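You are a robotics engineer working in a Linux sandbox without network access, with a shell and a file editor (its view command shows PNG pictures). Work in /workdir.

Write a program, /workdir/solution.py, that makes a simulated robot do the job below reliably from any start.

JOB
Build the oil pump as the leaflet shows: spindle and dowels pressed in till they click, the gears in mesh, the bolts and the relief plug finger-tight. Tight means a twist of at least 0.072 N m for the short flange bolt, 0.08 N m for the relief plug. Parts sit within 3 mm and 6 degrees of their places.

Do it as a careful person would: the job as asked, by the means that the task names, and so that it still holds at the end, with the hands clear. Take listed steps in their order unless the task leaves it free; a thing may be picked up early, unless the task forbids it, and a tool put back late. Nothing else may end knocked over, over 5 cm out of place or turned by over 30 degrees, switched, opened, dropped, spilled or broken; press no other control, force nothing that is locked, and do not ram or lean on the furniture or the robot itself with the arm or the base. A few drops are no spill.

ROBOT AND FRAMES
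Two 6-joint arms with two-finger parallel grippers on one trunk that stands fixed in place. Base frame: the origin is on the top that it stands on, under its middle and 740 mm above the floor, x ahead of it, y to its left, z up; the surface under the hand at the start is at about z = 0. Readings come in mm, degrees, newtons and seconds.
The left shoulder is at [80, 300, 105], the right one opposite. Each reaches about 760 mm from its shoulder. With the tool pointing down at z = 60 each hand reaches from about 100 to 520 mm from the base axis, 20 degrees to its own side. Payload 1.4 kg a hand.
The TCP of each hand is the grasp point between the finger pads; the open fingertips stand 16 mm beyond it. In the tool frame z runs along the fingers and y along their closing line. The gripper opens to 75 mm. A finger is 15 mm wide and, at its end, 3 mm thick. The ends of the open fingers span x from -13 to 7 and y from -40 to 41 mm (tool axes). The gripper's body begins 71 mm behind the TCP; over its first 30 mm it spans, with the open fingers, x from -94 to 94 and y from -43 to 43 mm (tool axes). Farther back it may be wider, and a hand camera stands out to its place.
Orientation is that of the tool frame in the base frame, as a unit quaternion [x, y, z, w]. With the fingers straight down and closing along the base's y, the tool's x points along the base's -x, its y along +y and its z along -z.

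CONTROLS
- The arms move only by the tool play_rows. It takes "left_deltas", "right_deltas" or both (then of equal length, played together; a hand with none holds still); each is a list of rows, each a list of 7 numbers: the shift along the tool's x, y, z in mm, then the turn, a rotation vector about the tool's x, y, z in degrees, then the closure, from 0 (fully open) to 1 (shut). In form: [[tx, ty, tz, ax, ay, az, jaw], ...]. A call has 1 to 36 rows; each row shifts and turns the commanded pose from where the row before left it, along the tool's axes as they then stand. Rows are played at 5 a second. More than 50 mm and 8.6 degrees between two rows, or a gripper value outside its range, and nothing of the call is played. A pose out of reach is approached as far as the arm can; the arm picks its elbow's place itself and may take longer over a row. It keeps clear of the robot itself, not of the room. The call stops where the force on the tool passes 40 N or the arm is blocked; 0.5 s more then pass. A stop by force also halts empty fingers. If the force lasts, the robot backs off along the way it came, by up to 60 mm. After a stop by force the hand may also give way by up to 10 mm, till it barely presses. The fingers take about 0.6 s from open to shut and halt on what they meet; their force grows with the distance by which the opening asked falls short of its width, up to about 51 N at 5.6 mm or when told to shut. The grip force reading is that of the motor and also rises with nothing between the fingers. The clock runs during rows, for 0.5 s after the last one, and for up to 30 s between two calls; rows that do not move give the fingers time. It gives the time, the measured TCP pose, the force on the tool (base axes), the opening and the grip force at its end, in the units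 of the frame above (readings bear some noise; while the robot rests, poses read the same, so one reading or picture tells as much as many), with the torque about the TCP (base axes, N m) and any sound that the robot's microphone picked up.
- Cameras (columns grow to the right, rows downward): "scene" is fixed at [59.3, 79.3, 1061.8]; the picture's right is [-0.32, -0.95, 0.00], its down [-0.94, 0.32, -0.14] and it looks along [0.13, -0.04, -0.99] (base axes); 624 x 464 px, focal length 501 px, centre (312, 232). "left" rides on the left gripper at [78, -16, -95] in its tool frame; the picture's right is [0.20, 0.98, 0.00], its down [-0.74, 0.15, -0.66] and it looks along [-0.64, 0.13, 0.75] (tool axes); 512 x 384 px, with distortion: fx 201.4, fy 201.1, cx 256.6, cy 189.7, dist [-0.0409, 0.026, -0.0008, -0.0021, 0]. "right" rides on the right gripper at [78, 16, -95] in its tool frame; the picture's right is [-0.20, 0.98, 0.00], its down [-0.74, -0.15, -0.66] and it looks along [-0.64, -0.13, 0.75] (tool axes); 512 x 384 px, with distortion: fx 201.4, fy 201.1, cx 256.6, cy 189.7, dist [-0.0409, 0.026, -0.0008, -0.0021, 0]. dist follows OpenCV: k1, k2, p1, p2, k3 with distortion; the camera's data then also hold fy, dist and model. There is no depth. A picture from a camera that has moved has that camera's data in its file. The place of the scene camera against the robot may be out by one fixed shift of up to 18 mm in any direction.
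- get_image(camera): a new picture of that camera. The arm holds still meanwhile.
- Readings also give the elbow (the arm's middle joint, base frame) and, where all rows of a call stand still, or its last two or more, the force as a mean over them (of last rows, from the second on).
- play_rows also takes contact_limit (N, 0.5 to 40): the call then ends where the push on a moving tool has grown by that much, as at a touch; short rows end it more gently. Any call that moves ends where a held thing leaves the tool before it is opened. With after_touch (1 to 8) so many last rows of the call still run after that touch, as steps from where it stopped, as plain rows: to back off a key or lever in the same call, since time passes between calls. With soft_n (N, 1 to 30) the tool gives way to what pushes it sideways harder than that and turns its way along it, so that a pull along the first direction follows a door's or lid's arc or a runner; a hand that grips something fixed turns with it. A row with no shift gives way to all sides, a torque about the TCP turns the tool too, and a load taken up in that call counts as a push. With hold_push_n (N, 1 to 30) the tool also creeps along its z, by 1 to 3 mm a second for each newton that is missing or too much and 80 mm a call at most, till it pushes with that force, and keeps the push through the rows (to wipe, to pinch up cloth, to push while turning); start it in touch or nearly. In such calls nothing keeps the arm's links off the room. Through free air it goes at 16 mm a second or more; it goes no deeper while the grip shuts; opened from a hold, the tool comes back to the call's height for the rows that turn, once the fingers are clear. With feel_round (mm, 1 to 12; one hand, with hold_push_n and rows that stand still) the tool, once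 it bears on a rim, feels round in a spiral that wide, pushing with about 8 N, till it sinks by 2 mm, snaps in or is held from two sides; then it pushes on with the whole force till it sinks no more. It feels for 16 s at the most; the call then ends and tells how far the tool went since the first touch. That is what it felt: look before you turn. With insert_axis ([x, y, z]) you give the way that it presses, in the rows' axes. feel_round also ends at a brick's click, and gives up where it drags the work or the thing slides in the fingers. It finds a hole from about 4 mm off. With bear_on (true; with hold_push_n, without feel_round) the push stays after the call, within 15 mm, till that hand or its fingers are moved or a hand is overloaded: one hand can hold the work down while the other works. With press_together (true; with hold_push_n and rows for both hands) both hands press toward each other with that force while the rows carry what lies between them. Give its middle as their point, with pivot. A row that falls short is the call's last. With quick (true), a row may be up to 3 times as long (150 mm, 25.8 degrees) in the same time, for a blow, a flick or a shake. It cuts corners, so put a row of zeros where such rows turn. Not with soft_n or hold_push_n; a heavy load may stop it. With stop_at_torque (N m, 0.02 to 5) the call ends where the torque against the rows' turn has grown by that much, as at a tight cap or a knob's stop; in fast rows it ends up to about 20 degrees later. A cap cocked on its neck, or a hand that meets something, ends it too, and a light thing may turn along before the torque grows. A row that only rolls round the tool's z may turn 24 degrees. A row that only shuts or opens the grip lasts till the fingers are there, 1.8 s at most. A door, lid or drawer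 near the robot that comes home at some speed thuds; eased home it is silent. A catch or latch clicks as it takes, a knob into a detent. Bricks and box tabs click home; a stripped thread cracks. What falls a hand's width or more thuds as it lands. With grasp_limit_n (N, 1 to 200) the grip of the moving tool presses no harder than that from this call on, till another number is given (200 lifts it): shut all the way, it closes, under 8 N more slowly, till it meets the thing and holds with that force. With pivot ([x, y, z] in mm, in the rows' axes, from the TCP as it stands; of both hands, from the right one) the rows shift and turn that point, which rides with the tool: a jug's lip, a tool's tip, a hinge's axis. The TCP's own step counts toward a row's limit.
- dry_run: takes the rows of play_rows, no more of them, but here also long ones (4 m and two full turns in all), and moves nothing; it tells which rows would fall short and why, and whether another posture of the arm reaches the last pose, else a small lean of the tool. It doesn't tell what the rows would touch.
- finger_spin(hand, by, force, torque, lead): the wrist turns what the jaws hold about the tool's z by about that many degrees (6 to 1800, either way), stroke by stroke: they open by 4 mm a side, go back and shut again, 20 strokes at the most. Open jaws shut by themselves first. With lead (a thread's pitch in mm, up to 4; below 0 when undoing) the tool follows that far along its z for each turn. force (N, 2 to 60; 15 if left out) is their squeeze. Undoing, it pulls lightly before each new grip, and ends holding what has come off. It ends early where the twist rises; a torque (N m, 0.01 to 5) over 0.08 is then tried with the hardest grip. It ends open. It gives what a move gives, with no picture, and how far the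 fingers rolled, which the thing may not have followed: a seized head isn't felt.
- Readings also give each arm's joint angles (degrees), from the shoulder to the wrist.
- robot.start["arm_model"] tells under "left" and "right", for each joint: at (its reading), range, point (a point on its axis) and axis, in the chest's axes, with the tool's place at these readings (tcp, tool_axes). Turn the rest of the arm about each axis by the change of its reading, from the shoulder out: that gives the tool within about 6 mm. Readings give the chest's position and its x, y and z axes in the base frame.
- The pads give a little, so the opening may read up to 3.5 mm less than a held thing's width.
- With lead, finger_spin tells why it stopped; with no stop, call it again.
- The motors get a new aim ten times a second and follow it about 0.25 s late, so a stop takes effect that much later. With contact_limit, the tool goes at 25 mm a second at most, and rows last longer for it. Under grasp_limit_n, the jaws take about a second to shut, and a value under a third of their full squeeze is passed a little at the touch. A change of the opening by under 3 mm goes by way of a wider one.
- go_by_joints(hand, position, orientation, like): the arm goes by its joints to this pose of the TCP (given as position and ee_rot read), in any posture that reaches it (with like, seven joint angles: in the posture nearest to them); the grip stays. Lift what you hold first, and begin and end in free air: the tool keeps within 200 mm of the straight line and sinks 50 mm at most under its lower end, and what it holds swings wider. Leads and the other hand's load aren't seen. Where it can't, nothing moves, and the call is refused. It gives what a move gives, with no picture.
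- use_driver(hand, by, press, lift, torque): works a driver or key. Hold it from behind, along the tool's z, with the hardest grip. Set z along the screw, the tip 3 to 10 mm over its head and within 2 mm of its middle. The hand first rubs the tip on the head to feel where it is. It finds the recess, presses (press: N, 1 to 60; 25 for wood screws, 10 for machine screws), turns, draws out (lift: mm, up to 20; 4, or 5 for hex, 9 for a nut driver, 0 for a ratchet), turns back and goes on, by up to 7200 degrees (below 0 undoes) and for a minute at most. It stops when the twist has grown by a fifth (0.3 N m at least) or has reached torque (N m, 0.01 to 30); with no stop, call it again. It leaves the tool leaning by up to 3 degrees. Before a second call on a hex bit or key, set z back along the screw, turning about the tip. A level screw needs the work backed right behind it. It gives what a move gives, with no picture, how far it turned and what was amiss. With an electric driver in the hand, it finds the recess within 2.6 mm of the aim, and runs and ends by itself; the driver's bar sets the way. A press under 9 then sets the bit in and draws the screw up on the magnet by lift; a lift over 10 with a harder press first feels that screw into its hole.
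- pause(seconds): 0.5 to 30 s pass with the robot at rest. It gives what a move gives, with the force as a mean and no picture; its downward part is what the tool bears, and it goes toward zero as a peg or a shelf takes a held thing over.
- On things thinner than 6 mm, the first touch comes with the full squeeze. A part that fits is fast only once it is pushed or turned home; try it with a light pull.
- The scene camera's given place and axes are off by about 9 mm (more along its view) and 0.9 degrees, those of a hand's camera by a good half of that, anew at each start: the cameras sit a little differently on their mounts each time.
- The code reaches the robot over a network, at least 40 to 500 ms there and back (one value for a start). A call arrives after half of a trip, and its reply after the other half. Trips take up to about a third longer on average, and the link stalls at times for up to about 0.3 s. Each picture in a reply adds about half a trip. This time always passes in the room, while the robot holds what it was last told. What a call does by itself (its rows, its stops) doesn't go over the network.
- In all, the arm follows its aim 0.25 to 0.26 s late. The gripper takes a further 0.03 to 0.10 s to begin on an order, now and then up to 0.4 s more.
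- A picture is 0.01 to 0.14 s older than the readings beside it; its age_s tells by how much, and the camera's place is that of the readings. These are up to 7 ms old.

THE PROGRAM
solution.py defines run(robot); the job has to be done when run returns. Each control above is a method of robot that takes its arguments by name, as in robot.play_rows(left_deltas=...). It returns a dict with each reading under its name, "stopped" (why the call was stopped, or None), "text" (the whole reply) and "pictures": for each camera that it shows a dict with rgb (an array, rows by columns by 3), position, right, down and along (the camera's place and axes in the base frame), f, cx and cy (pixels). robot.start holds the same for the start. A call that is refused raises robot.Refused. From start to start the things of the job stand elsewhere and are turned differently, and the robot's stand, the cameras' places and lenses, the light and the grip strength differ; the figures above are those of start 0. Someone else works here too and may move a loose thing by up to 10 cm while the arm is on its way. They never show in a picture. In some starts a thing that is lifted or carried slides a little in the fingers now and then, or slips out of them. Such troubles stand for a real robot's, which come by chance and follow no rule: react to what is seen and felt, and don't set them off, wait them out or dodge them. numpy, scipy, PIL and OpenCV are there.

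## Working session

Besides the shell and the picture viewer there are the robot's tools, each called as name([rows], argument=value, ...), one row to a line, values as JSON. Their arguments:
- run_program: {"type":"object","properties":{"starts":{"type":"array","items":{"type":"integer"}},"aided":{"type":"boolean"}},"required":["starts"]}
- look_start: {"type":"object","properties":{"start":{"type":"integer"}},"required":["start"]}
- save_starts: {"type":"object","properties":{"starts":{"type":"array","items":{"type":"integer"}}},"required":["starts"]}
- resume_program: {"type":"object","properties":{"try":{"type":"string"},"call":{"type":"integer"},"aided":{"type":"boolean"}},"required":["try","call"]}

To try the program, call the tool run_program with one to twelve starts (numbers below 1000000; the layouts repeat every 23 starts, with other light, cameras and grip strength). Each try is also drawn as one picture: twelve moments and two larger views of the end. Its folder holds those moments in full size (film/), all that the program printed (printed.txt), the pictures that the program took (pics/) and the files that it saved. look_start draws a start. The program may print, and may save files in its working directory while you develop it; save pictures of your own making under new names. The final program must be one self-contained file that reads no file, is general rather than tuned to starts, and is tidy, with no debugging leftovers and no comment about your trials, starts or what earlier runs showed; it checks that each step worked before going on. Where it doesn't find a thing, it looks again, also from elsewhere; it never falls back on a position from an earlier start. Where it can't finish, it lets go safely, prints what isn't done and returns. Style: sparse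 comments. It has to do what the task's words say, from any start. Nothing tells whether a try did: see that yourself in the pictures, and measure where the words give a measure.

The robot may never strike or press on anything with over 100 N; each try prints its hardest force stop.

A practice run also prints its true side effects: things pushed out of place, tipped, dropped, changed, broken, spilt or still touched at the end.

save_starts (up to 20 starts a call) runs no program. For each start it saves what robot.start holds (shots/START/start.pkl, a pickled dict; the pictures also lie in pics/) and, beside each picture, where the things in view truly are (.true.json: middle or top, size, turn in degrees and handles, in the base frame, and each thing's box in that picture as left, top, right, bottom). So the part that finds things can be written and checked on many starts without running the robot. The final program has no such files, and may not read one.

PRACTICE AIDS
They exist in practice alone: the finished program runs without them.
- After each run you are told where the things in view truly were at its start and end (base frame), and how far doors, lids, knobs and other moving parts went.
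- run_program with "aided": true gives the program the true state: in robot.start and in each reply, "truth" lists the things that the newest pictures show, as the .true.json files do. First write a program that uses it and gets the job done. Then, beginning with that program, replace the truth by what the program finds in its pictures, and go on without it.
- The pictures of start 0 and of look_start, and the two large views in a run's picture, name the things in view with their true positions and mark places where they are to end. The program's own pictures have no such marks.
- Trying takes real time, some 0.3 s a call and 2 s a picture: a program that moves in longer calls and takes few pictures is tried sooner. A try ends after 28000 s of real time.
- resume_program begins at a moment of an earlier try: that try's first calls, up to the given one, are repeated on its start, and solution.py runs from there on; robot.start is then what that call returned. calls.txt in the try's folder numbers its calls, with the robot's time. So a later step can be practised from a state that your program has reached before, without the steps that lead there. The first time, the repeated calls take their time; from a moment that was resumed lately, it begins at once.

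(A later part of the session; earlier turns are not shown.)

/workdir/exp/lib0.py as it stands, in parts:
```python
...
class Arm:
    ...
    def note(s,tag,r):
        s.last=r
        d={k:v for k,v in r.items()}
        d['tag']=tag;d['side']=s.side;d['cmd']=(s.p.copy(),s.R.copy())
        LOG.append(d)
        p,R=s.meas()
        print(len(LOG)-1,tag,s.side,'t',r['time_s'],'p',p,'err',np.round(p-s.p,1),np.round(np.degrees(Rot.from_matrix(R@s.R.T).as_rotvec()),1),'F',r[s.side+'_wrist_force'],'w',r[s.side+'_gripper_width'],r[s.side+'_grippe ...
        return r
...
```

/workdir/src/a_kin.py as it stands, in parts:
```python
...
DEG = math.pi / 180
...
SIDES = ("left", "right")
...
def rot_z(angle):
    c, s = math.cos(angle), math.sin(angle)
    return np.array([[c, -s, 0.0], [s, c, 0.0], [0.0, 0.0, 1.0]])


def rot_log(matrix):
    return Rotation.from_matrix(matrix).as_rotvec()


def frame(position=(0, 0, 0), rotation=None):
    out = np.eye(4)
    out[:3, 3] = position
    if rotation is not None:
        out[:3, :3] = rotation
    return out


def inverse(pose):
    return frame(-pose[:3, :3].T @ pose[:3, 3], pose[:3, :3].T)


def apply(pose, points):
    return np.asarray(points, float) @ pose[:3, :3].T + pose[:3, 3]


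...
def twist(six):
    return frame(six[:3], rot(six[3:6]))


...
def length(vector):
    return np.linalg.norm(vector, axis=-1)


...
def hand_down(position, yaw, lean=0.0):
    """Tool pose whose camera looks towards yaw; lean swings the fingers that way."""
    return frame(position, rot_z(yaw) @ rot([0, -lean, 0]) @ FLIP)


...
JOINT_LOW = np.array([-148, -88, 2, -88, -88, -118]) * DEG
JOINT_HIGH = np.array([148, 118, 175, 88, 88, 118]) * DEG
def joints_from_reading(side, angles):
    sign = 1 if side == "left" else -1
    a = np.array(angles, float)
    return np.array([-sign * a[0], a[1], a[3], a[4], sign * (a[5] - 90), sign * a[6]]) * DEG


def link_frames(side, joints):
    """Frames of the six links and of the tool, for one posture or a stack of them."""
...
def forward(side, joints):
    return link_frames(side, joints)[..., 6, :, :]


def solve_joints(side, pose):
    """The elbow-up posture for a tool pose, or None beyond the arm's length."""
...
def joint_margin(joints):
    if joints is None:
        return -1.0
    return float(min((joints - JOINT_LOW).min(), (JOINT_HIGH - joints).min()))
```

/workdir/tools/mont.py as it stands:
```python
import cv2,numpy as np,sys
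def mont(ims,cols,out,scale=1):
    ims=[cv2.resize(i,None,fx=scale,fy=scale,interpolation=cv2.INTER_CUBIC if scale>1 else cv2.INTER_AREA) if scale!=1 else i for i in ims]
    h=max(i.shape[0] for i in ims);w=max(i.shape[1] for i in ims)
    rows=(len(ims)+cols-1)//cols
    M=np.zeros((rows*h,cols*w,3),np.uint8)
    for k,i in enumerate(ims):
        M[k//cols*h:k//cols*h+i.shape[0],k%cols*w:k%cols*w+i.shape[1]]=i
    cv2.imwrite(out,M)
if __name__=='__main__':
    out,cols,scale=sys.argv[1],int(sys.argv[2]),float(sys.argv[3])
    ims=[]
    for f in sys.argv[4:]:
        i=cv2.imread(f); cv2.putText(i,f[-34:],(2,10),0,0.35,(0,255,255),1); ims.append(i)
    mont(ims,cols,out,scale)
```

```bash
cd /workdir; grep -v -E '^(right|left_|chest|time_s)' $(ls -d runs/* | tail -1)/out.txt | sed -e 's/ left / /' -e 's/ None//' -e 's/  */ /g' -e 's/ w .*//'
```

```text
0 move t 1.2 p [329.5 198.8 118.3] err [-0.5 -1.2 -1.7] [-0.1 0. -0.1] F [2.9, -0.6, 1.9]
1 pause t 2.4 p [328.9 199.2 118. ] err [-1.1 -0.8 -2. ] [-0.1 0.1 -0.1] F [0.6, 0.2, 0.3]
2 pause t 3.5 p [328.9 199.2 118. ] err [-1.1 -0.8 -2. ] [-0.1 0.1 -0.1] F [1.2, 0.0, 0.8]
3 pause t 4.7 p [328.9 199.2 118. ] err [-1.1 -0.8 -2. ] [-0.1 0.1 -0.1] F [0.4, -0.7, 0.6]
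4 pause t 5.8 p [328.9 199.2 118. ] err [-1.1 -0.8 -2. ] [-0.1 0.1 -0.1] F [0.2, -0.4, 0.9]
5 still t 6.9 p [328.9 199.2 118. ] err [-1.1 -0.8 -2. ] [-0.1 0.1 -0.1] F [-0.6, -0.5, -0.3]
6 still t 8.0 p [328.9 199.2 118. ] err [-1.1 -0.8 -2. ] [-0.1 0.1 -0.1] F [0.4, 0.0, -1.0]
7 still t 9.0 p [328.9 199.2 118. ] err [-1.1 -0.8 -2. ] [-0.1 0.1 -0.1] F [1.1, -0.5, -0.9]
8 x t 9.9 p [328.9 199.2 118. ] err [-1.4 -0.8 -2. ] [-0.1 0.1 -0.1] F [-0.5, 0.3, -0.6]
9 x t 10.8 p [329.4 199.4 118.4] err [-1.2 -0.6 -1.6] [-0.1 0. -0. ] F [0.5, -0.6, -0.1]
10 x t 11.6 p [329.3 199.5 118.3] err [-1.6 -0.5 -1.7] [-0.1 0. -0. ] F [-0.1, 0.3, -0.8]
11 x t 12.5 p [330.1 199.6 119.2] err [-1.1 -0.4 -0.8] [-0.1 -0.1 -0. ] F [-1.6, -0.4, -0.5]
12 x t 13.4 p [330.1 199.6 119.2] err [-1.4 -0.4 -0.8] [-0.1 -0.1 -0. ] F [-0.2, -0.2, -2.5]
13 x t 14.2 p [330.9 199.7 120.1] err [-0.9 -0.3 0.1] [-0.1 -0.1 -0. ] F [-0.5, 0.6, -0.4]
14 x t 15.1 p [330.9 199.7 120.1] err [-1.2 -0.3 0.1] [-0.1 -0.1 -0. ] F [-0.8, 0.7, 0.2]
15 x t 16.0 p [331.7 199.5 120.3] err [-0.7 -0.5 0.3] [-0.1 -0.1 -0. ] F [-0.8, 0.4, -1.1]
16 x t 16.8 p [332.3 199.5 120.3] err [-0.4 -0.5 0.3] [-0.1 -0.1 -0. ] F [-0.6, -0.2, -0.6]
17 x t 17.7 p [332.3 199.4 120.3] err [-0.7 -0.6 0.3] [-0.1 -0.1 0.1] F [-0.9, 0.4, -0.3]
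18 y t 18.6 p [332.3 199.5 120.3] err [-0.7 -0.8 0.3] [-0.1 -0.1 0.1] F [-0.5, 0.0, -0.1]
19 y t 19.5 p [332.3 199.5 120.3] err [-0.7 -1.1 0.3] [-0.1 -0.1 0.1] F [-0.3, -0.6, -0.4]
20 y t 20.3 p [333. 200.3 120.3] err [-0. -0.6 0.3] [-0.1 -0.1 0.1] F [-0.6, -0.2, 0.3]
21 y t 21.2 p [333. 200.3 120.3] err [-0. -0.9 0.3] [-0.1 -0.1 0.1] F [-0.6, 0.8, -1.5]
22 y t 22.1 p [333.3 201.7 120.4] err [0.3 0.2 0.4] [-0.1 -0.1 0.2] F [-0.8, -0.4, -0.3]
23 y t 23.1 p [333.3 201.7 120.4] err [ 0.3 -0.1 0.4] [-0.1 -0.1 0.2] F [-0.9, -0.7, -0.6]
24 y t 23.9 p [333.3 201.7 120.4] err [ 0.3 -0.4 0.4] [-0.1 -0.1 0.2] F [-0.3, 0.6, -0.3]
25 y t 24.8 p [333.3 201.7 120.4] err [ 0.3 -0.7 0.4] [-0.1 -0.1 0.2] F [0.1, 0.0, -0.7]
26 y t 25.7 p [333.9 202.9 120.2] err [0.9 0.2 0.2] [-0.1 -0.1 0.2] F [0.1, -0.4, -0.5]
27 y t 26.5 p [333.9 202.9 120.2] err [ 0.9 -0.1 0.2] [-0.1 -0.1 0.2] F [0.4, -0.5, -0.2]
28 -y t 27.4 p [333.7 202.1 120.5] err [0.7 0.1 0.5] [-0.1 -0.1 0.1] F [-1.4, 0.5, 0.2]
29 -y t 28.3 p [333.7 202.2 120.6] err [0.7 1.2 0.6] [-0.1 -0.1 0.1] F [-0.4, -0.6, -1.4]
30 -y t 29.1 p [333.4 201.1 120.2] err [0.4 1.1 0.2] [-0.1 -0.1 0.1] F [-1.8, 0.9, -0.7]
31 -y t 30.0 p [333.5 201.1 120.2] err [0.5 2.1 0.2] [-0.1 -0.1 0.1] F [-1.1, 0.5, -0.1]
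32 -y t 30.9 p [333.6 199.6 120.6] err [0.6 1.6 0.6] [-0.2 -0.2 -0. ] F [-0.7, 0.4, -0.1]
33 -y t 31.8 p [333.2 198.1 120.5] err [0.2 1.1 0.5] [-0.2 -0.2 -0. ] F [0.5, 1.3, 1.1]
34 -z t 32.6 p [333.3 198.2 120.5] err [0.3 1.2 1.5] [-0.2 -0.2 -0. ] F [-0.5, 0.6, -0.2]
35 -z t 33.5 p [333.7 198.3 120. ] err [0.7 1.3 2. ] [-0.2 -0.2 0.1] F [-1.4, 0.4, 0.9]
36 -z t 34.4 p [333.9 198.2 119. ] err [0.9 1.2 2. ] [-0.2 -0.3 0.2] F [0.5, 0.4, 1.9]
37 -z t 35.2 p [333.6 197. 118.4] err [ 0.6 -0. 2.4] [-0.2 -0.3 0.1] F [0.7, 0.5, -0.3]
38 -z t 36.1 p [333.5 197.5 116.3] err [0.5 0.5 1.3] [-0.2 -0.2 0.1] F [-0.8, 0.2, 0.5]
39 -z t 36.9 p [333.4 197.5 116.3] err [0.4 0.5 2.3] [-0.2 -0.2 0.1] F [-0.2, 0.7, 0.6]
40 z t 37.8 p [333.4 197.5 116.3] err [0.4 0.5 1.3] [-0.2 -0.2 0.1] F [0.7, 0.6, -0.4]
41 z t 38.7 p [333.1 197.8 116.4] err [0.1 0.8 0.4] [-0.1 -0.1 0.1] F [0.2, -0.6, -1.0]
42 z t 39.5 p [333.1 197.8 116.4] err [ 0.1 0.8 -0.6] [-0.1 -0.1 0.1] F [-0.2, -0.3, -0.7]
43 z t 40.4 p [332.4 197.7 116.7] err [-0.6 0.7 -1.3] [-0.1 0. 0.1] F [0.3, 0.1, -1.3]
44 z t 41.3 p [333.3 197.6 118.6] err [ 0.3 0.6 -0.4] [-0.1 -0.1 0.1] F [-0.4, 0.8, -1.3]
45 z t 42.1 p [332.9 197.6 119.2] err [-0.1 0.6 -0.8] [-0.1 -0.1 0.1] F [-0.9, 0.3, -0.2]
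46 move t 44.0 p [430.7 400.7 101. ] err [0.7 0.7 1. ] [-0. 0.2 0. ] F [-4.8, -1.8, -2.3]
[364.1 359.4 195.8] dict_keys(['stopped', 'text', 'taken', 'pictures'])
[364.1 359.3 195.8] dict_keys(['stopped', 'text', 'taken', 'pictures'])
[364.1 359.3 195.8] dict_keys(['stopped', 'text', 'taken', 'pictures'])
[364.1 359.3 195.8] dict_keys(['stopped', 'text', 'taken', 'pictures'])
[364.1 359.3 195.8] dict_keys(['stopped', 'text', 'taken', 'pictures'])
[364.1 359.3 195.8] dict_keys(['stopped', 'text', 'taken', 'pictures'])
53 pause t 46.6 p [431. 400.8 101.3] err [1. 0.8 1.3] [0.1 0.1 0. ] F [-2.2, -0.6, -0.8]
54 pause t 47.8 p [431. 400.8 101.3] err [1. 0.8 1.3] [0.1 0.1 0. ] F [-0.6, 0.0, 0.8]
55 pause t 49.0 p [431.1 400.8 101.3] err [1.1 0.8 1.3] [0.1 0.1 0. ] F [-1.1, -0.6, 0.1]
56 still t 50.0 p [431.1 400.8 101.3] err [1.1 0.8 1.3] [0.1 0.1 0. ] F [-1.2, -0.6, -0.3]
57 still t 51.1 p [431.1 400.8 101.3] err [1.1 0.8 1.3] [0.1 0.1 0. ] F [-1.3, 0.3, -0.4]
58 still t 52.1 p [431.1 400.8 101.3] err [1.1 0.8 1.3] [0.1 0.1 0. ] F [-1.7, -0.3, -0.9]
59 grip t 53.6 p [431.2 400.5 101.2] err [1.2 0.5 1.2] [ 0.1 0.1 -0.1] F [-0.4, -0.3, -0.5]
60 move t 54.6 p [402.7 421.2 46.7] err [ 2.7 1.2 -3.3] [ 0.1 0.2 -0.1] F [2.1, 1.6, 0.4]
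61 still t 55.7 p [401.6 421.1 45.8] err [ 1.6 1.1 -4.2] [-0.1 0.5 0. ] F [0.0, 0.6, 0.3]
62 move t 60.6 p [400.2 419.5 16.2] err [ 0.2 -0.5 16.2] [ 0.1 -0.1 -0.2] F [-2.1, 0.3, 0.8]
left joints allow a turn about the tool's z of: [120.0, -120.0]
stopped in row 21 (left hand): the force on the tool changed by as much as was asked; the commanded pose now lies on the row's line, as far along as the tool got
63 still t 61.6 p [400. 420. 16.3] err [-0.2 0.5 0.1] [ 0.1 -0.1 -0.1] F [0.5, 0.8, 1.6]
64 still t 62.7 p [400. 420. 16.3] err [-0.2 0.5 0.1] [ 0.1 -0.1 -0.1] F [0.3, 0.2, 0.3]
65 move t 63.6 p [398.6 419.4 22.2] err [-1.6 -0.1 -4. ] [-0.1 0.5 -0.1] F [-0.4, -0.7, -1.4]
66 still t 64.7 p [398.6 419.5 22.1] err [-1.6 0. -4.1] [-0.1 0.5 -0.1] F [0.6, 0.0, -0.7]
67 still t 68.3 p [400.3 420.4 16.1] err [ 0.1 0.9 -10.1] [ 0.3 -0.6 -0.1] F [2.8, 0.7, 10.5]
left joints allow a turn about the tool's z of: [120.0, -120.0]
68 still t 69.4 p [400.2 420.6 15.9] err [-0.1 0.2 -0.2] [ 0.3 -0.6 -0.1] F [0.1, -0.3, 9.7]
69 still t 70.4 p [400.2 420.6 15.9] err [-0.1 0.2 -0.2] [ 0.3 -0.6 -0.1] F [0.8, 0.2, 9.9]
70 press t 71.3 p [400.2 420.4 15.9] err [-0.1 0. 1.8] [ 0.3 -0.6 -0.1] F [-0.2, 0.2, 11.5]
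71 press t 72.2 p [400. 420.7 15.8] err [-0.3 0.3 3.7] [ 0.4 -0.9 -0.1] F [-0.4, -0.9, 12.5]
72 press t 73.0 p [400. 420.7 15.8] err [-0.3 0.3 5.7] [ 0.4 -0.7 0. ] F [-1.6, -0.5, 13.0]
73 press t 73.9 p [400. 420.6 15.8] err [-0.3 0.2 7.7] [ 0.4 -0.9 0. ] F [-0.3, 0.3, 13.5]
74 press t 74.8 p [400. 420.7 15.7] err [-0.3 0.3 9.6] [ 0.4 -0.9 0. ] F [-1.1, -0.7, 15.3]
75 press t 75.7 p [399.9 420.7 15.6] err [-0.4 0.3 11.5] [ 0.5 -1. 0. ] F [0.3, -0.1, 17.4]
76 press t 76.5 p [399.9 420.7 15.6] err [-0.4 0.3 13.5] [ 0.5 -1. 0. ] F [-1.6, -1.2, 17.0]
77 press t 77.4 p [399.9 420.7 15.6] err [-0.4 0.3 15.5] [ 0.5 -1. 0. ] F [-0.2, -0.8, 18.1]
78 still t 78.5 p [399.9 420.7 15.6] err [-0.4 0.3 15.5] [ 0.5 -1. 0. ] F [-0.4, 0.4, 18.2]
79 still t 79.5 p [399.9 420.7 15.6] err [-0.4 0.3 15.5] [ 0.5 -1. 0. ] F [-0.6, 0.7, 17.6]
80 move t 80.6 p [398.7 420.2 29.5] err [ -1.6 -0.2 -20.6] [0.1 0.2 0. ] F [-0.1, -0.1, -1.2]
81 still t 81.7 p [399.3 420.4 29.9] err [ -1. 0. -20.2] [0.1 0. 0. ] F [0.0, 0.5, 0.3]
91.91857552528381
```

```bash
cd /workdir
cat > src/b_room.py <<'E'


# ---------------------------------------------------- obstacles and routes

def arm_spheres(side, opening, load=()):
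    """Rows of link number, centre in that link's frame and radius."""
    half, off = opening / 2, (-16 if side == "left" else 16)
    rows = [(0, 0, 0, -75, 48), (0, 10, 0, -5, 48)]
    rows += [(1, 0, 0, z, 36) for z in (55, 105, 155, 205)] + [(1, 0, 0, 264, 52), (2, -55, 0, 55, 48)]
    rows += [(2, -60, 0, z, 34) for z in (110, 155, 200)] + [(3, 0, 0, 0, 42), (3, -62, 0, 68, 38)]
    rows += [(6, -44, 0, -166, 36), (6, -44, 0, -125, 36), (6, -44, 0, -95, 40)]
    rows += [(6, 86, off, -103, 19), (6, 55, off, -108, 12), (6, 25, off / 2, -112, 12)]
    for s in (-1, 1):
        rows += [(6, -62, s * 30, -82, 25), (6, -20, s * 30, -80, 22), (6, -55, s * (half + 32), -66, 20),
                 (6, -28, s * (half + 20), -52, 20), (6, -2, s * (half + 14), -54, 15),
                 (6, -13, s * (half + 7), -30, 18), (6, -7, s * (half + 2), -10, 12),
                 (6, -3, s * half, 7, 9)]
    return np.array(rows + [(6, *sphere) for sphere in load], float)


def sphere_centres(side, joints, spheres):
    frames = link_frames(side, joints)[..., spheres[:, 0].astype(int), :, :]
    return np.einsum("...ij,...j->...i", frames[..., :3, :3], spheres[:, 1:4]) + frames[..., :3, 3]


def post_distance(points, centre, radius, height):
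    side = length(points[..., :2] - centre[:2]) - radius
    above = points[..., 2] - height
    return np.hypot(np.maximum(side, 0), np.maximum(above, 0)) + np.minimum(np.maximum(side, above), 0)


def box_distance(points, pose, low, high):
    local = apply(inverse(pose), points)
    out = np.maximum(np.subtract(low, local), local - np.asarray(high))
    return length(np.maximum(out, 0)) + np.minimum(out.max(-1), 0)


def leaflet_distance(points, pose):
    """The pose is the middle of the leaflet's foot line, with y pointing behind it."""
    x, y, z = np.moveaxis(apply(inverse(pose), points), -1, 0)
    out = np.stack([abs(x) - 212, np.maximum(0.42 * z - 0.907 * y, z - 268)], -1)
    return length(np.maximum(out, 0)) + np.minimum(out.max(-1), 0)


class Room:
    """What one arm has to keep clear of."""

    def __init__(self, side, spheres, other=None, leaflet=None, posts=(), boxes=(), floor=0.0):
        self.side, self.spheres, self.other, self.leaflet = side, spheres, other, leaflet
        self.posts = [(np.zeros(2), 27, 1500), (np.zeros(2), 46, 115), (np.zeros(2), 54, 50)] + list(posts)
        self.boxes, self.floor = boxes, floor

    def clearance(self, joints):
        points, radii = sphere_centres(self.side, joints, self.spheres), self.spheres[:, 4]
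        trunk, hand = self.spheres[:, 0] <= 1, self.spheres[:, 0] == 6
        moving = points[..., ~trunk, :]
        gaps = [moving[..., 2] - self.floor]
        gaps += [post_distance(moving, *post) for post in self.posts]
        gaps += [box_distance(moving, *box) for box in self.boxes]
        if self.leaflet is not None:
            gaps.append(leaflet_distance(moving, self.leaflet))
        gap = (np.min(gaps, 0) - radii[~trunk]).min(-1)
        pairs = [(points[..., hand, :], radii[hand], points[..., trunk, :], radii[trunk])]
        if self.other is not None:
            pairs.append((points, radii, self.other[0], self.other[1] + 10))
        for a, radius_a, b, radius_b in pairs:
            between = length(a[..., :, None, :] - b[..., None, :, :]) - radius_a[:, None] - radius_b
            gap = np.minimum(gap, between.min((-1, -2)))
        return gap

    def passable(self, a, b, margin):
        steps = np.linspace(a, b, 3 + int(abs(b - a).max() / (2.5 * DEG)))
        gaps = self.clearance(steps)
        away = np.minimum(gaps[0] + abs(steps - a).max(1) * 20, gaps[-1] + abs(steps - b).max(1) * 20)
        return bool((gaps >= np.minimum(margin, away - 2)).all())

    def route(self, start, goal, margin=15.0):
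        """Postures from start to goal with clear straight joint moves between them, or None."""
        if self.passable(start, goal, margin):
            return [start, goal]
        random = np.random.default_rng(0)
        spread = np.array([14, 16, 22, 22, 12, 35]) * DEG
        vias = start + (goal - start) * random.random((500, 1))
        vias += random.normal(size=(500, 6)) * spread * random.uniform(0.3, 1.5, (500, 1))
        vias = np.clip(vias, JOINT_LOW + 5 * DEG, JOINT_HIGH - 4 * DEG)
        vias = vias[(self.clearance(vias) > margin) & (vias[:, 2] > 30 * DEG)]
        vias = vias[np.argsort(length((vias - start) / spread) + length((vias - goal) / spread))][:120]
        first, last = [], []
        for via in vias:
            ends = self.passable(start, via, margin), self.passable(via, goal, margin)
            if all(ends):
                return [start, via, goal]
            first += [via] * ends[0]
            last += [via] * ends[1]
        for a, b in itertools.product(first[:12], last[:12]):
            if self.passable(a, b, margin):
                return [start, a, b, goal]
        return None
E
cat > exp/lib1.py <<'E'
import pickle,time,builtins
_out=open('out.txt','w')
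def print(*a,**k): builtins.print(*a,**k,file=_out,flush=True)
LOG=[]
class XArm:
    def __init__(s,robot,side):
        s.r=robot;s.side=side;s.last=robot.start;s.jaw=0.;s.cmd=s.meas()
    def meas(s): return frame(s.last[s.side+'_position'],Rotation.from_quat(s.last[s.side+'_ee_rot']).as_matrix())
    def q(s): return joints_from_reading(s.side,s.last[s.side+'_joint angles'])
    def play(s,poses,**kw):
        rows=[]
        for T in poses:
            d=inverse(s.cmd)@T;rows.append([float(x) for x in(*d[:3,3],*(rot_log(d[:3,:3])/DEG),s.jaw)]);s.cmd=T
        for i in range(0,len(rows),36):
            s.last=s.r.play_rows(**{s.side+'_deltas':rows[i:i+36]},**kw)
            extra=[l for l in s.last['text'].split('\n') if not l.startswith(('left','right','time','chest'))]
            print(s.side,s.last['time_s'],len(rows),np.round(s.meas()[:3,3]-s.cmd[:3,3],1),s.last['stopped'],extra)
        return s.last
    def go(s,q,room):
        path=room.route(solve_joints(s.side,s.cmd),q)
        if path is None: print('no path');return False
        poses=[]
        for a,b in zip(path,path[1:]):
            n=1
            while True:
                Ts=forward(s.side,np.linspace(a,b,n+1))
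                if all(length(A[:3,3]-B[:3,3])<45 and length(rot_log(A[:3,:3].T@B[:3,:3]))<8.4*DEG for A,B in zip(Ts,Ts[1:])): break
                n+=1
            poses+=list(Ts[1:])
        s.play(poses+poses[-1:]*2)
        if length(s.meas()[:3,3]-s.cmd[:3,3])>12: s.cmd=s.meas();print('reset')
        return True
    def pic(s,tag,cam=None):
        r=s.r.get_image(camera=cam or s.side)
        d=dict(s.last);d.update(r);d['tag']=tag;d['side']=s.side;d['cmd']=s.cmd;LOG.append(d)
E
cat > exp/e3.py <<'E'
def run(robot):
    t0=time.time()
    A={s:XArm(robot,s) for s in SIDES}
    tr=robot.start['truth'];rng=np.random.default_rng(1)
    lf=[t for t in tr if t['name']=='leaflet'][0]
    leaf=frame([*lf['centre'][:2],0],rot_z(lf['yaw']*DEG))@frame([0,-96.5,0])
    def room(s,floor=62):
        o=SIDES[s=='left'];sp=arm_spheres(o,75)
        return Room(s,arm_spheres(s,75),(sphere_centres(o,A[o].q(),sp),sp[:,4]),leaf,floor=floor)
    def park(s): A[s].go(np.array([60 if s=='left' else -60,-10,95,80,0,0])*DEG,room(s))
    try:
        park('right')
        for s in SIDES:
            a=A[s];rm=room(s);todo=[]
            for name,n,zr in [('oil pump body',9,(85,110)),('pump cover',3,(85,95)),('pump parts holder',2,(85,110)),('short bolt holder',2,(85,110)),(None,12,(90,220))]:
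                c=[t for t in tr if t['name']==name];k=0
                if name and not c: continue
                for it in range(3000):
                    yaw=rng.uniform(-3.14,3.14)
                    if name:
                        p=np.r_[c[0]['centre'][:2]+rng.normal(size=2)*8+rng.uniform(20,55)*np.array([math.cos(yaw),math.sin(yaw)]),rng.uniform(*zr)]
                        T=hand_down(p,yaw)@twist(np.r_[0,0,0,rng.normal(size=2)*0.1,0])
                    else:
                        p=np.array([rng.uniform(120,480),rng.uniform(-450,450),rng.uniform(*zr)])
                        yaw=math.atan2(-p[1],290-p[0])+rng.normal()*0.4
                        T=hand_down(p,yaw)@twist(np.r_[0,0,0,rng.normal(size=2)*0.3,0])
                    q=solve_joints(s,T)
                    if joint_margin(q)>3*DEG and q[2]>28*DEG and rm.clearance(q)>4 and room(s,0).clearance(q)>25:
                        todo.append((q,name));k+=1
                        if k==n: break
            while todo:
                i=int(np.argmin([abs(q-a.q()).max() for q,_ in todo]));q,name=todo.pop(i)
                if a.go(q,rm): a.pic(name)
                if name=='oil pump body': qb=q
            a.go(qb,rm)
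            for j in (0,0.25,0.5,0.75,0.87,1):
                a.jaw=j;a.play([a.cmd]*2);a.pic('jaw')
            a.jaw=0
            park(s)
        A['left'].pic('scene','scene')
    finally:
        pickle.dump((robot.start,LOG),open('log.pkl','wb'));print('real',t0,time.time()-t0)
E
cat src/a_kin.py src/b_room.py exp/lib1.py exp/e3.py > solution.py
```

```text
(no output)
```

run_program(starts=[0,10,18,5], aided=true)

```text
start 0: the program ran to its end; ended at 167 s after 138 calls; force stops 0; side effects: none; picture: runs/009_start0/film.png
truly, at the start (base frame, mm): oil pump body middle [286.0, 61.0, 25.0], turned 56.0 degrees; idler gear middle [399.0, 70.0, 10.0], turned -169.0 degrees; drive gear middle [109.0, 110.0, 28.0], turned -106.0 degrees; pump cover middle [393.0, -125.0, 8.0], turned -35.0 degrees; relief plunger middle [294.0, 165.0, 9.0], turned 41.0 degrees; idler spindle middle [360.0, 287.0, 20.0], turned -42.0 degrees; dowel middle [413.0, 274.0, 12.0], turned -38.0 degrees; short flange bolt middle [425.0, -298.0, 18.0], turned 163.0 degrees; short flange bolt middle [101.0, -105.0, 18.0], turned -94.0 degrees; short flange bolt middle [166.0, -62.0, 18.0], turned -35.0 degrees; short flange bolt middle [416.0, -41.0, 18.0], turned -70.0 degrees; relief plug middle [283.0, -67.0, 18.0], turned 83.0 degrees; pump parts holder middle [270.0, 280.0, 7.0], turned -90.0 degrees; short bolt holder middle [265.0, -190.0, 11.0], turned -90.0 degrees; leaflet middle [581.0, 59.0, 133.0], turned -87.0 degrees; red bench bin middle [690.0, 530.0, 38.0], turned -88.0 degrees
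truly, at the end (base frame, mm): oil pump body middle [286.0, 61.0, 25.0], turned 56.0 degrees; idler gear middle [399.0, 70.0, 10.0], turned -169.0 degrees; drive gear middle [109.0, 110.0, 28.0], turned -106.0 degrees; pump cover middle [393.0, -125.0, 8.0], turned -35.0 degrees; relief plunger middle [294.0, 165.0, 9.0], turned 41.0 degrees; idler spindle middle [360.0, 287.0, 20.0], turned -42.0 degrees; dowel middle [207.0, 381.0, 12.0], turned -27.0 degrees; dowel middle [413.0, 274.0, 12.0], turned -38.0 degrees; short flange bolt middle [425.0, -298.0, 18.0], turned 163.0 degrees; short flange bolt middle [101.0, -105.0, 18.0], turned -94.0 degrees; short flange bolt middle [166.0, -62.0, 18.0], turned -35.0 degrees; short flange bolt middle [416.0, -41.0, 18.0], turned -70.0 degrees; relief plug middle [283.0, -67.0, 18.0], turned 83.0 degrees; pump parts holder middle [270.0, 280.0, 7.0], turned -90.0 degrees; short bolt holder middle [265.0, -190.0, 11.0], turned -90.0 degrees

start 10: the program ran to its end; ended at 150 s after 132 calls; force stops 0; side effects: none; picture: runs/009_start10/film.png
truly, at the start (base frame, mm): oil pump body middle [281.0, -3.0, 25.0], turned -149.0 degrees; idler gear middle [115.0, 158.0, 10.0], turned -5.0 degrees; drive gear middle [446.0, 184.0, 28.0], turned 78.0 degrees; pump cover middle [440.0, -274.0, 8.0], turned 1.0 degrees; relief plunger middle [396.0, 24.0, 9.0], turned -112.0 degrees; idler spindle middle [141.0, 103.0, 20.0], turned 162.0 degrees; dowel middle [363.0, 155.0, 12.0], turned -27.0 degrees; dowel middle [440.0, 332.0, 12.0], turned 142.0 degrees; short flange bolt middle [150.0, -116.0, 18.0], turned 32.0 degrees; short flange bolt middle [399.0, -115.0, 18.0], turned 84.0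 degrees; short flange bolt middle [107.0, -182.0, 18.0], turned 84.0 degrees; short flange bolt middle [463.0, -159.0, 18.0], turned -78.0 degrees; relief plug middle [64.0, -50.0, 18.0], turned 66.0 degrees; pump parts holder middle [270.0, 280.0, 7.0], turned -90.0 degrees; short bolt holder middle [265.0, -190.0, 11.0], turned -90.0 degrees; leaflet middle [609.0, 87.0, 133.0], turned -95.0 degrees
truly, at the end (base frame, mm): oil pump body middle [281.0, -3.0, 25.0], turned -149.0 degrees; idler gear middle [115.0, 158.0, 10.0], turned -5.0 degrees; drive gear middle [446.0, 184.0, 28.0], turned 78.0 degrees; pump cover middle [440.0, -274.0, 8.0], turned 1.0 degrees; relief plunger middle [396.0, 24.0, 9.0], turned -112.0 degrees; idler spindle middle [141.0, 103.0, 20.0], turned 162.0 degrees; dowel middle [363.0, 155.0, 12.0], turned -27.0 degrees; dowel middle [440.0, 332.0, 12.0], turned 142.0 degrees; short flange bolt middle [150.0, -116.0, 18.0], turned 32.0 degrees; short flange bolt middle [399.0, -115.0, 18.0], turned 84.0 degrees; short flange bolt middle [107.0, -182.0, 18.0], turned 84.0 degrees; short flange bolt middle [463.0, -159.0, 18.0], turned -78.0 degrees; relief plug middle [64.0, -50.0, 18.0], turned 66.0 degrees; pump parts holder middle [270.0, 280.0, 7.0], turned -90.0 degrees; short bolt holder middle [265.0, -190.0, 11.0], turned -90.0 degrees

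start 18: the program ran to its end; ended at 181 s after 136 calls; force stops 0; side effects: none; picture: runs/009_start18/film.png
truly, at the start (base frame, mm): oil pump body middle [155.0, -2.0, 25.0], turned 74.0 degrees; idler gear middle [346.0, 104.0, 10.0], turned 147.0 degrees; pump cover middle [363.0, -59.0, 8.0], turned 87.0 degrees; relief plunger middle [142.0, 243.0, 9.0], turned -15.0 degrees; idler spindle middle [404.0, 240.0, 20.0], turned 128.0 degrees; dowel middle [261.0, 40.0, 12.0], turned -47.0 degrees; dowel middle [288.0, -77.0, 12.0], turned -65.0 degrees; short flange bolt middle [398.0, -230.0, 18.0], turned 22.0 degrees; short flange bolt middle [422.0, 45.0, 18.0], turned -123.0 degrees; short flange bolt middle [203.0, -348.0, 18.0], turned 1.0 degrees; short flange bolt middle [358.0, 49.0, 18.0], turned -89.0 degrees; relief plug middle [386.0, -285.0, 18.0], turned -168.0 degrees; pump parts holder middle [270.0, 230.0, 7.0], turned -90.0 degrees; short bolt holder middle [265.0, -240.0, 11.0], turned -90.0 degrees; leaflet middle [580.0, 6.0, 133.0], turned -90.0 degrees; red bench bin middle [690.0, 480.0, 38.0], turned -88.0 degrees
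truly, at the end (base frame, mm): oil pump body middle [155.0, -2.0, 25.0], turned 74.0 degrees; idler gear middle [346.0, 104.0, 10.0], turned 147.0 degrees; drive gear middle [201.0, 356.0, 28.0], turned 173.0 degrees; pump cover middle [363.0, -59.0, 8.0], turned 87.0 degrees; relief plunger middle [142.0, 243.0, 9.0], turned -15.0 degrees; idler spindle middle [404.0, 240.0, 20.0], turned 128.0 degrees; dowel middle [261.0, 40.0, 12.0], turned -47.0 degrees; dowel middle [288.0, -77.0, 12.0], turned -65.0 degrees; short flange bolt middle [398.0, -230.0, 18.0], turned 22.0 degrees; short flange bolt middle [422.0, 45.0, 18.0], turned -123.0 degrees; short flange bolt middle [203.0, -348.0, 18.0], turned 1.0 degrees; short flange bolt middle [358.0, 49.0, 18.0], turned -89.0 degrees; relief plug middle [386.0, -285.0, 18.0], turned -168.0 degrees; short bolt holder middle [265.0, -240.0, 11.0], turned -90.0 degrees; pump parts holder middle [270.0, 230.0, 7.0], turned -90.0 degrees

start 5: the program ran to its end; ended at 185 s after 138 calls; force stops 0; side effects: none; picture: runs/009_start5/film.png
truly, at the start (base frame, mm): oil pump body middle [236.0, 33.0, 25.0], turned 92.0 degrees; idler gear middle [305.0, 160.0, 10.0], turned 65.0 degrees; drive gear middle [358.0, 375.0, 28.0], turned -9.0 degrees; pump cover middle [340.0, -43.0, 8.0], turned -94.0 degrees; relief plunger middle [303.0, 75.0, 9.0], turned 176.0 degrees; idler spindle middle [72.0, 176.0, 6.0], turned 8.0 degrees; dowel middle [382.0, 129.0, 12.0], turned 101.0 degrees; dowel middle [175.0, 104.0, 12.0], turned -99.0 degrees; short flange bolt middle [80.0, -163.0, 18.0], turned 122.0 degrees; short flange bolt middle [252.0, -344.0, 18.0], turned -80.0 degrees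; short flange bolt middle [364.0, -157.0, 18.0], turned 121.0 degrees; short flange bolt middle [177.0, -90.0, 18.0], turned -112.0 degrees; relief plug middle [155.0, 45.0, 18.0], turned -15.0 degrees; pump parts holder middle [270.0, 280.0, 7.0], turned -90.0 degrees; short bolt holder middle [265.0, -190.0, 11.0], turned -90.0 degrees; leaflet middle [621.0, -53.0, 133.0], turned -77.0 degrees
truly, at the end (base frame, mm): oil pump body middle [236.0, 33.0, 25.0], turned 92.0 degrees; idler gear middle [305.0, 160.0, 10.0], turned 65.0 degrees; drive gear middle [358.0, 375.0, 28.0], turned -9.0 degrees; pump cover middle [340.0, -43.0, 8.0], turned -94.0 degrees; relief plunger middle [303.0, 75.0, 9.0], turned 176.0 degrees; idler spindle middle [72.0, 176.0, 6.0], turned 8.0 degrees; dowel middle [382.0, 129.0, 12.0], turned 101.0 degrees; dowel middle [175.0, 104.0, 12.0], turned -99.0 degrees; short flange bolt middle [80.0, -163.0, 18.0], turned 122.0 degrees; short flange bolt middle [252.0, -344.0, 18.0], turned -80.0 degrees; short flange bolt middle [364.0, -157.0, 18.0], turned 121.0 degrees; short flange bolt middle [177.0, -90.0, 18.0], turned -112.0 degrees; relief plug middle [155.0, 45.0, 18.0], turned -15.0 degrees; pump parts holder middle [270.0, 280.0, 7.0], turned -90.0 degrees; short bolt holder middle [265.0, -190.0, 11.0], turned -90.0 degrees
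```

```bash
cd /workdir; ls runs; for d in $(ls -d runs/* | tail -4); do grep -v 'None \[\]$' $d/out.txt | cut -c1-300; done
```

```text
002_start1
006_start0
007_start0
008_start0
009_start0
009_start10
009_start18
009_start5
real 1798033259.405836 249.0655059814453
real 1798033258.3983443 231.66073870658875
real 1798033258.3891323 257.7833368778229
real 1798033259.8941345 266.73596930503845
```

```bash
cd /workdir; cat > tools/common.py <<'E'
import sys,pickle,glob,os,json,time
sys.path.insert(0,'/workdir/tools')
from mont import mont
import numpy as np
np.set_printoptions(precision=2,suppress=True,linewidth=170)
def source(upto='z'):
    return '\n'.join(open(f).read() for f in sorted(glob.glob('/workdir/src/*.py')) if os.path.basename(f)[0]<=upto)
E
cat > tools/v1.py <<'E'
from common import *
exec(source())
ims=[]
for s in (0,10,18,5):
    st,log=pickle.load(open(f'runs/009_start{s}/log.pkl','rb'))
    for name,w in(('oil pump body',4),('pump cover',1)):
      b=[t for t in st['truth'] if t['name']==name][0]
      sel=[d for d in log if d['tag']==name]
      for d in sel[1::max(1,len(sel)//w+(w>1))][:w]:
        c=d['pictures'][d['side']]
        X=np.array([c['right'],c['down'],c['along']])@(np.array(b['centre'])-c['position'])
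        m=X[:2]/X[2]*c['f']+[c['cx'],c['cy']];k=1.7
        M=np.array([[-k,0,185+k*m[0]],[0,-k,170+k*m[1]]])
        ims.append(cv2.warpAffine(c['rgb'][...,::-1],M,(370,340),flags=cv2.INTER_CUBIC))
mont(ims,5,'v/a.png')
E
python3 tools/v1.py
```

```text
(no output)
```

View /workdir/v/a.png

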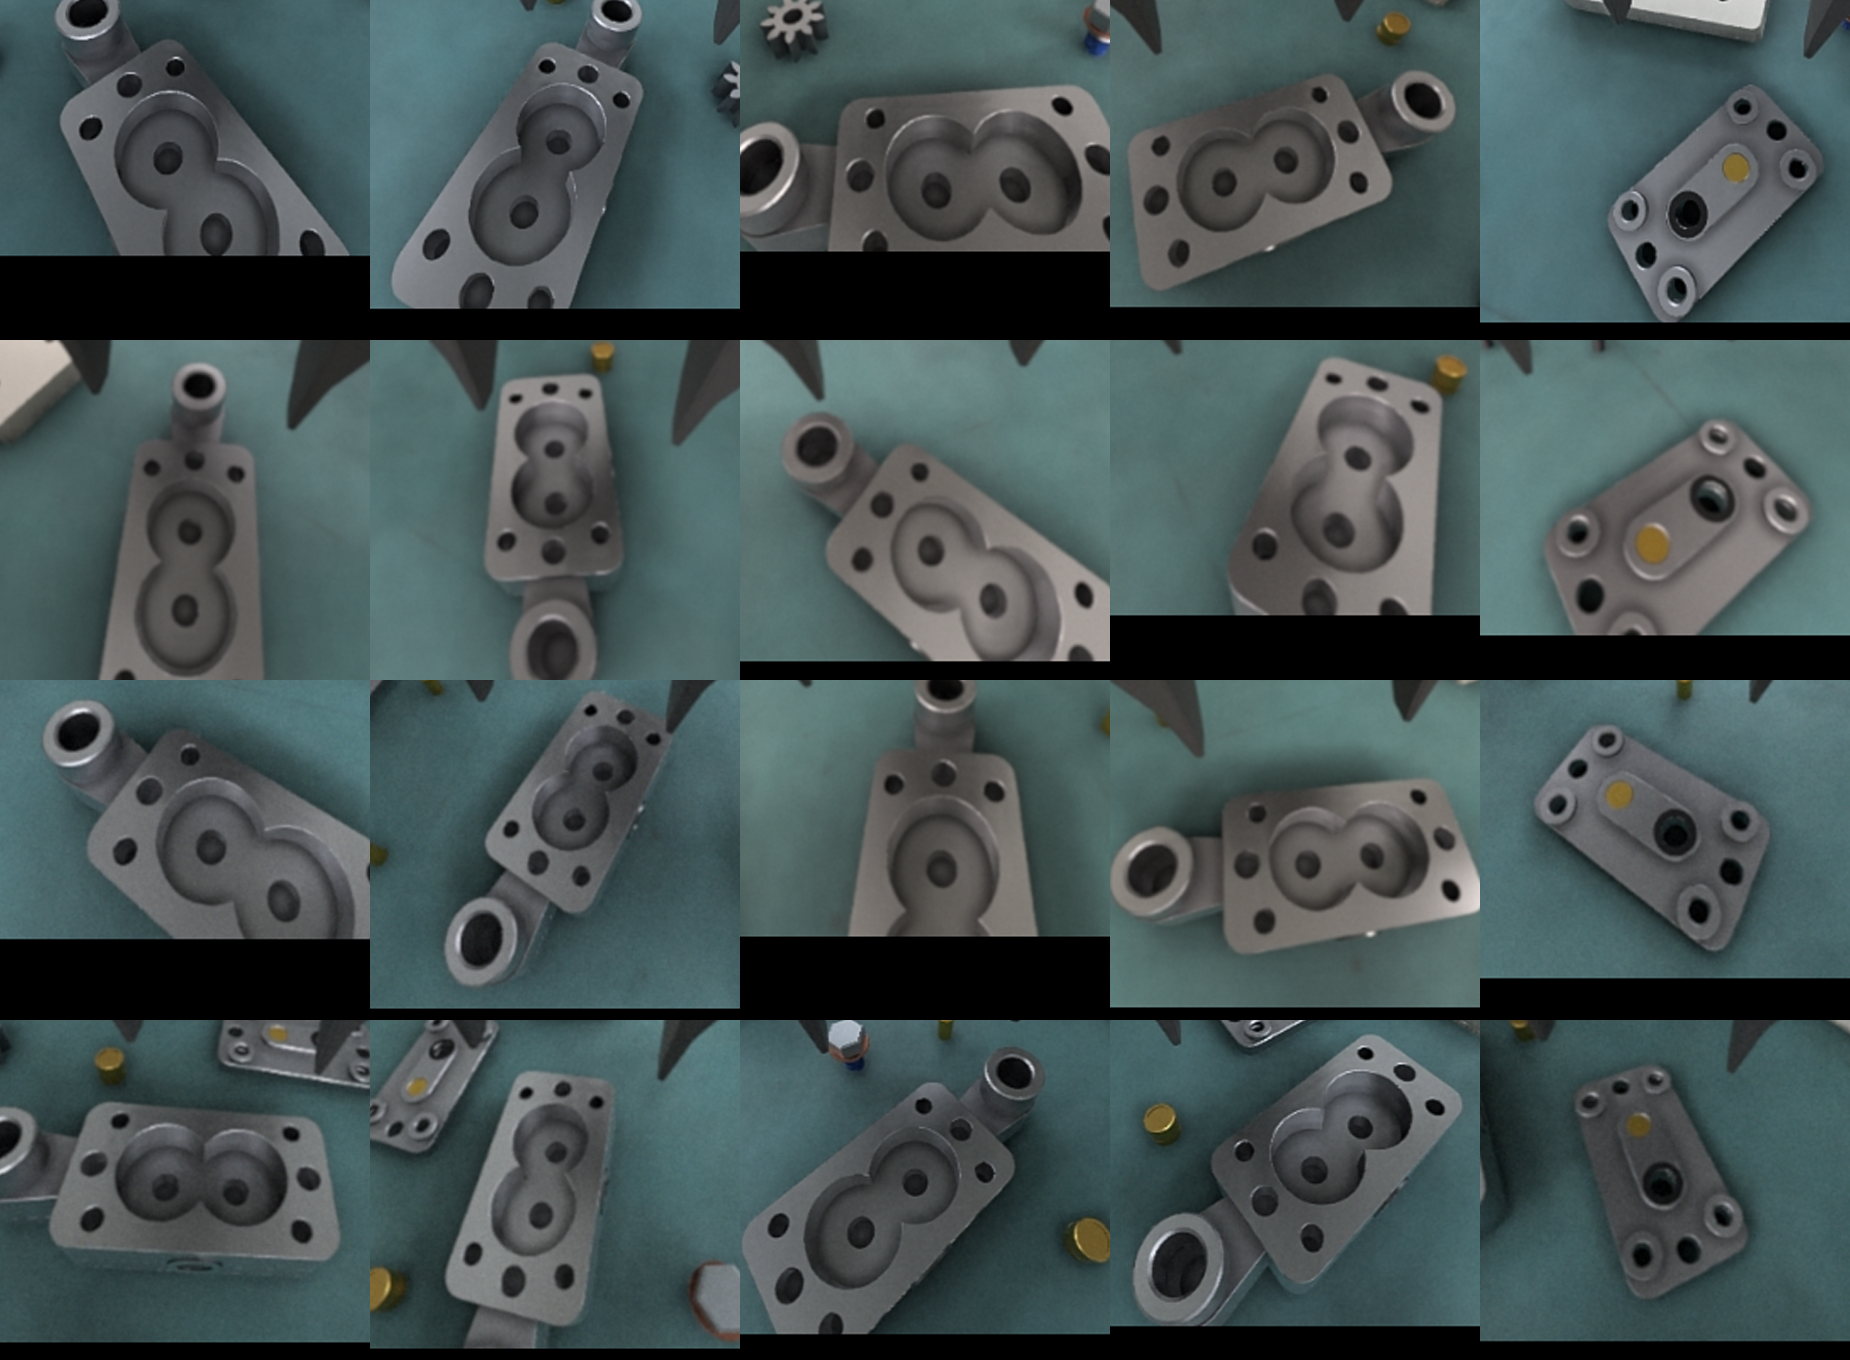

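```bash
cd /workdir; cat > tools/v2.py <<'E'
from common import *
exec(source())
ims=[]
for s,k in ((0,3),(10,15),(18,6),(5,18)):
    st,log=pickle.load(open(f'runs/009_start{s}/log.pkl','rb'))
    d=[d for d in log if d['tag'] is None][k]
    c=d['pictures'][d['side']];I=np.log(c['rgb'].astype(np.float32)+12)
    u=I[...,0]-I[...,1];v=I[...,2]-I[...,1]
    g=lambda x:cv2.cvtColor(np.clip(x,0,255).astype(np.uint8),cv2.COLOR_GRAY2BGR)
    ims+=[c['rgb'][...,::-1],g(u*400+190),g(v*200+150)]
mont(ims,3,'v/a.png')
E
python3 tools/v2.py
```

```text
(no output)
```

View /workdir/v/a.png

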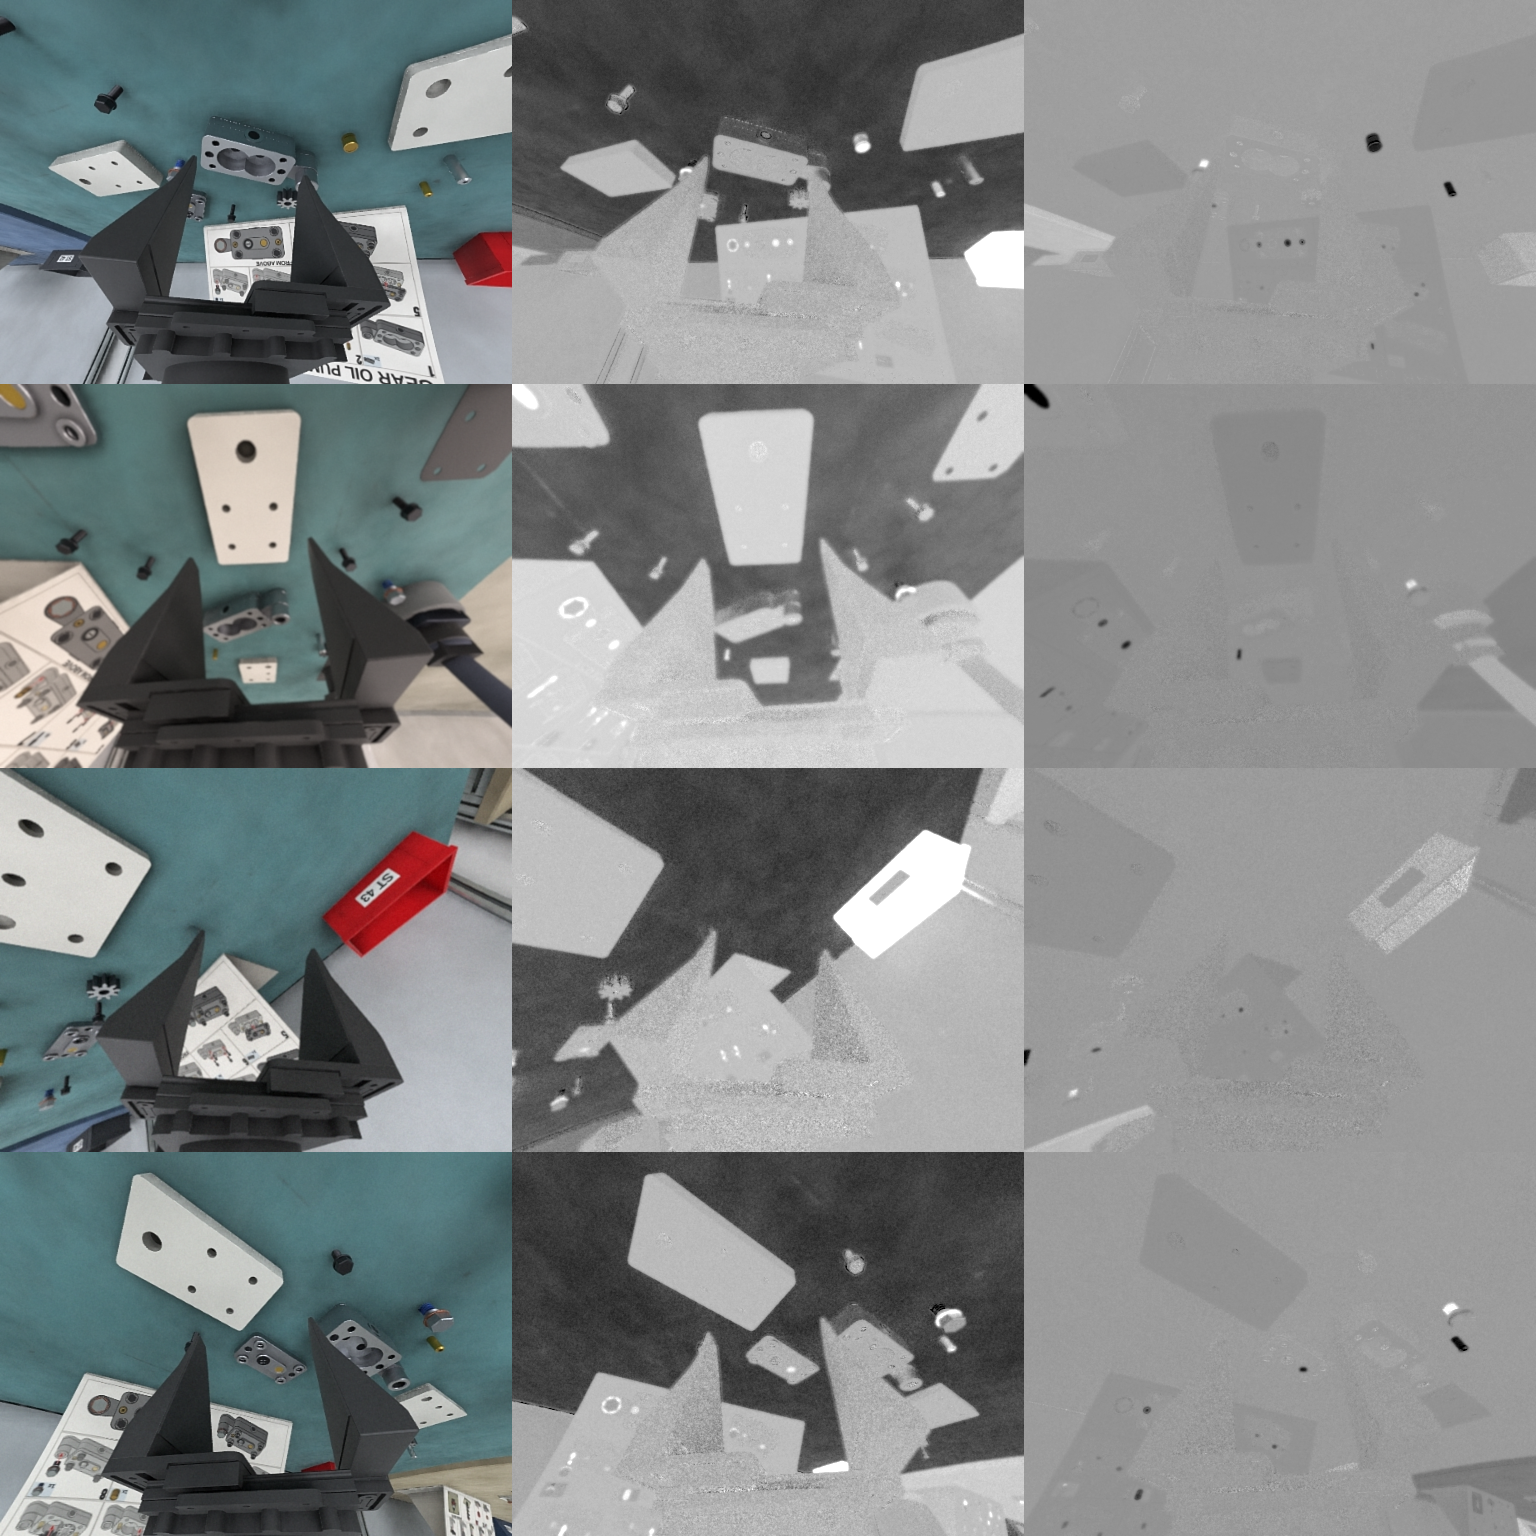

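```bash
cd /workdir; cat > tools/v3.py <<'E'
from common import *
exec(source())
ims=[]
st,log=pickle.load(open(f'runs/009_start5/log.pkl','rb'))
for side in SIDES:
  J=[d for d in log if d['tag']=='jaw' and d['side']==side]
  print([d[side+'_gripper_width'] for d in J])
  for d in (J[0],J[4]):
    c=d['pictures'][side]
    im=(255*(c['rgb'][...,::-1]/255.)**0.55).astype(np.uint8)
    k=2.6;M=np.array([[k,0,-70*k],[0,k,-130*k]]);im=cv2.warpAffine(im,M,(936,620),flags=cv2.INTER_CUBIC)
    for x in range(80,430,20):
        for y in range(140,370,20): cv2.circle(im,(int((x-70)*k),int((y-130)*k)),1,(0,0,255),-1)
        cv2.putText(im,str(x),(int((x-70)*k)-12,12),0,0.4,(0,0,255))
    for y in range(140,370,20): cv2.putText(im,str(y),(0,int((y-130)*k)+4),0,0.4,(0,0,255))
    ims.append(im)
mont(ims,2,'v/a.png')
E
python3 tools/v3.py
```

```text
[75.0, 55.9, 37.9, 19.1, 10.0, 0.0]
[75.0, 55.9, 37.0, 19.1, 10.0, 0.0]
```

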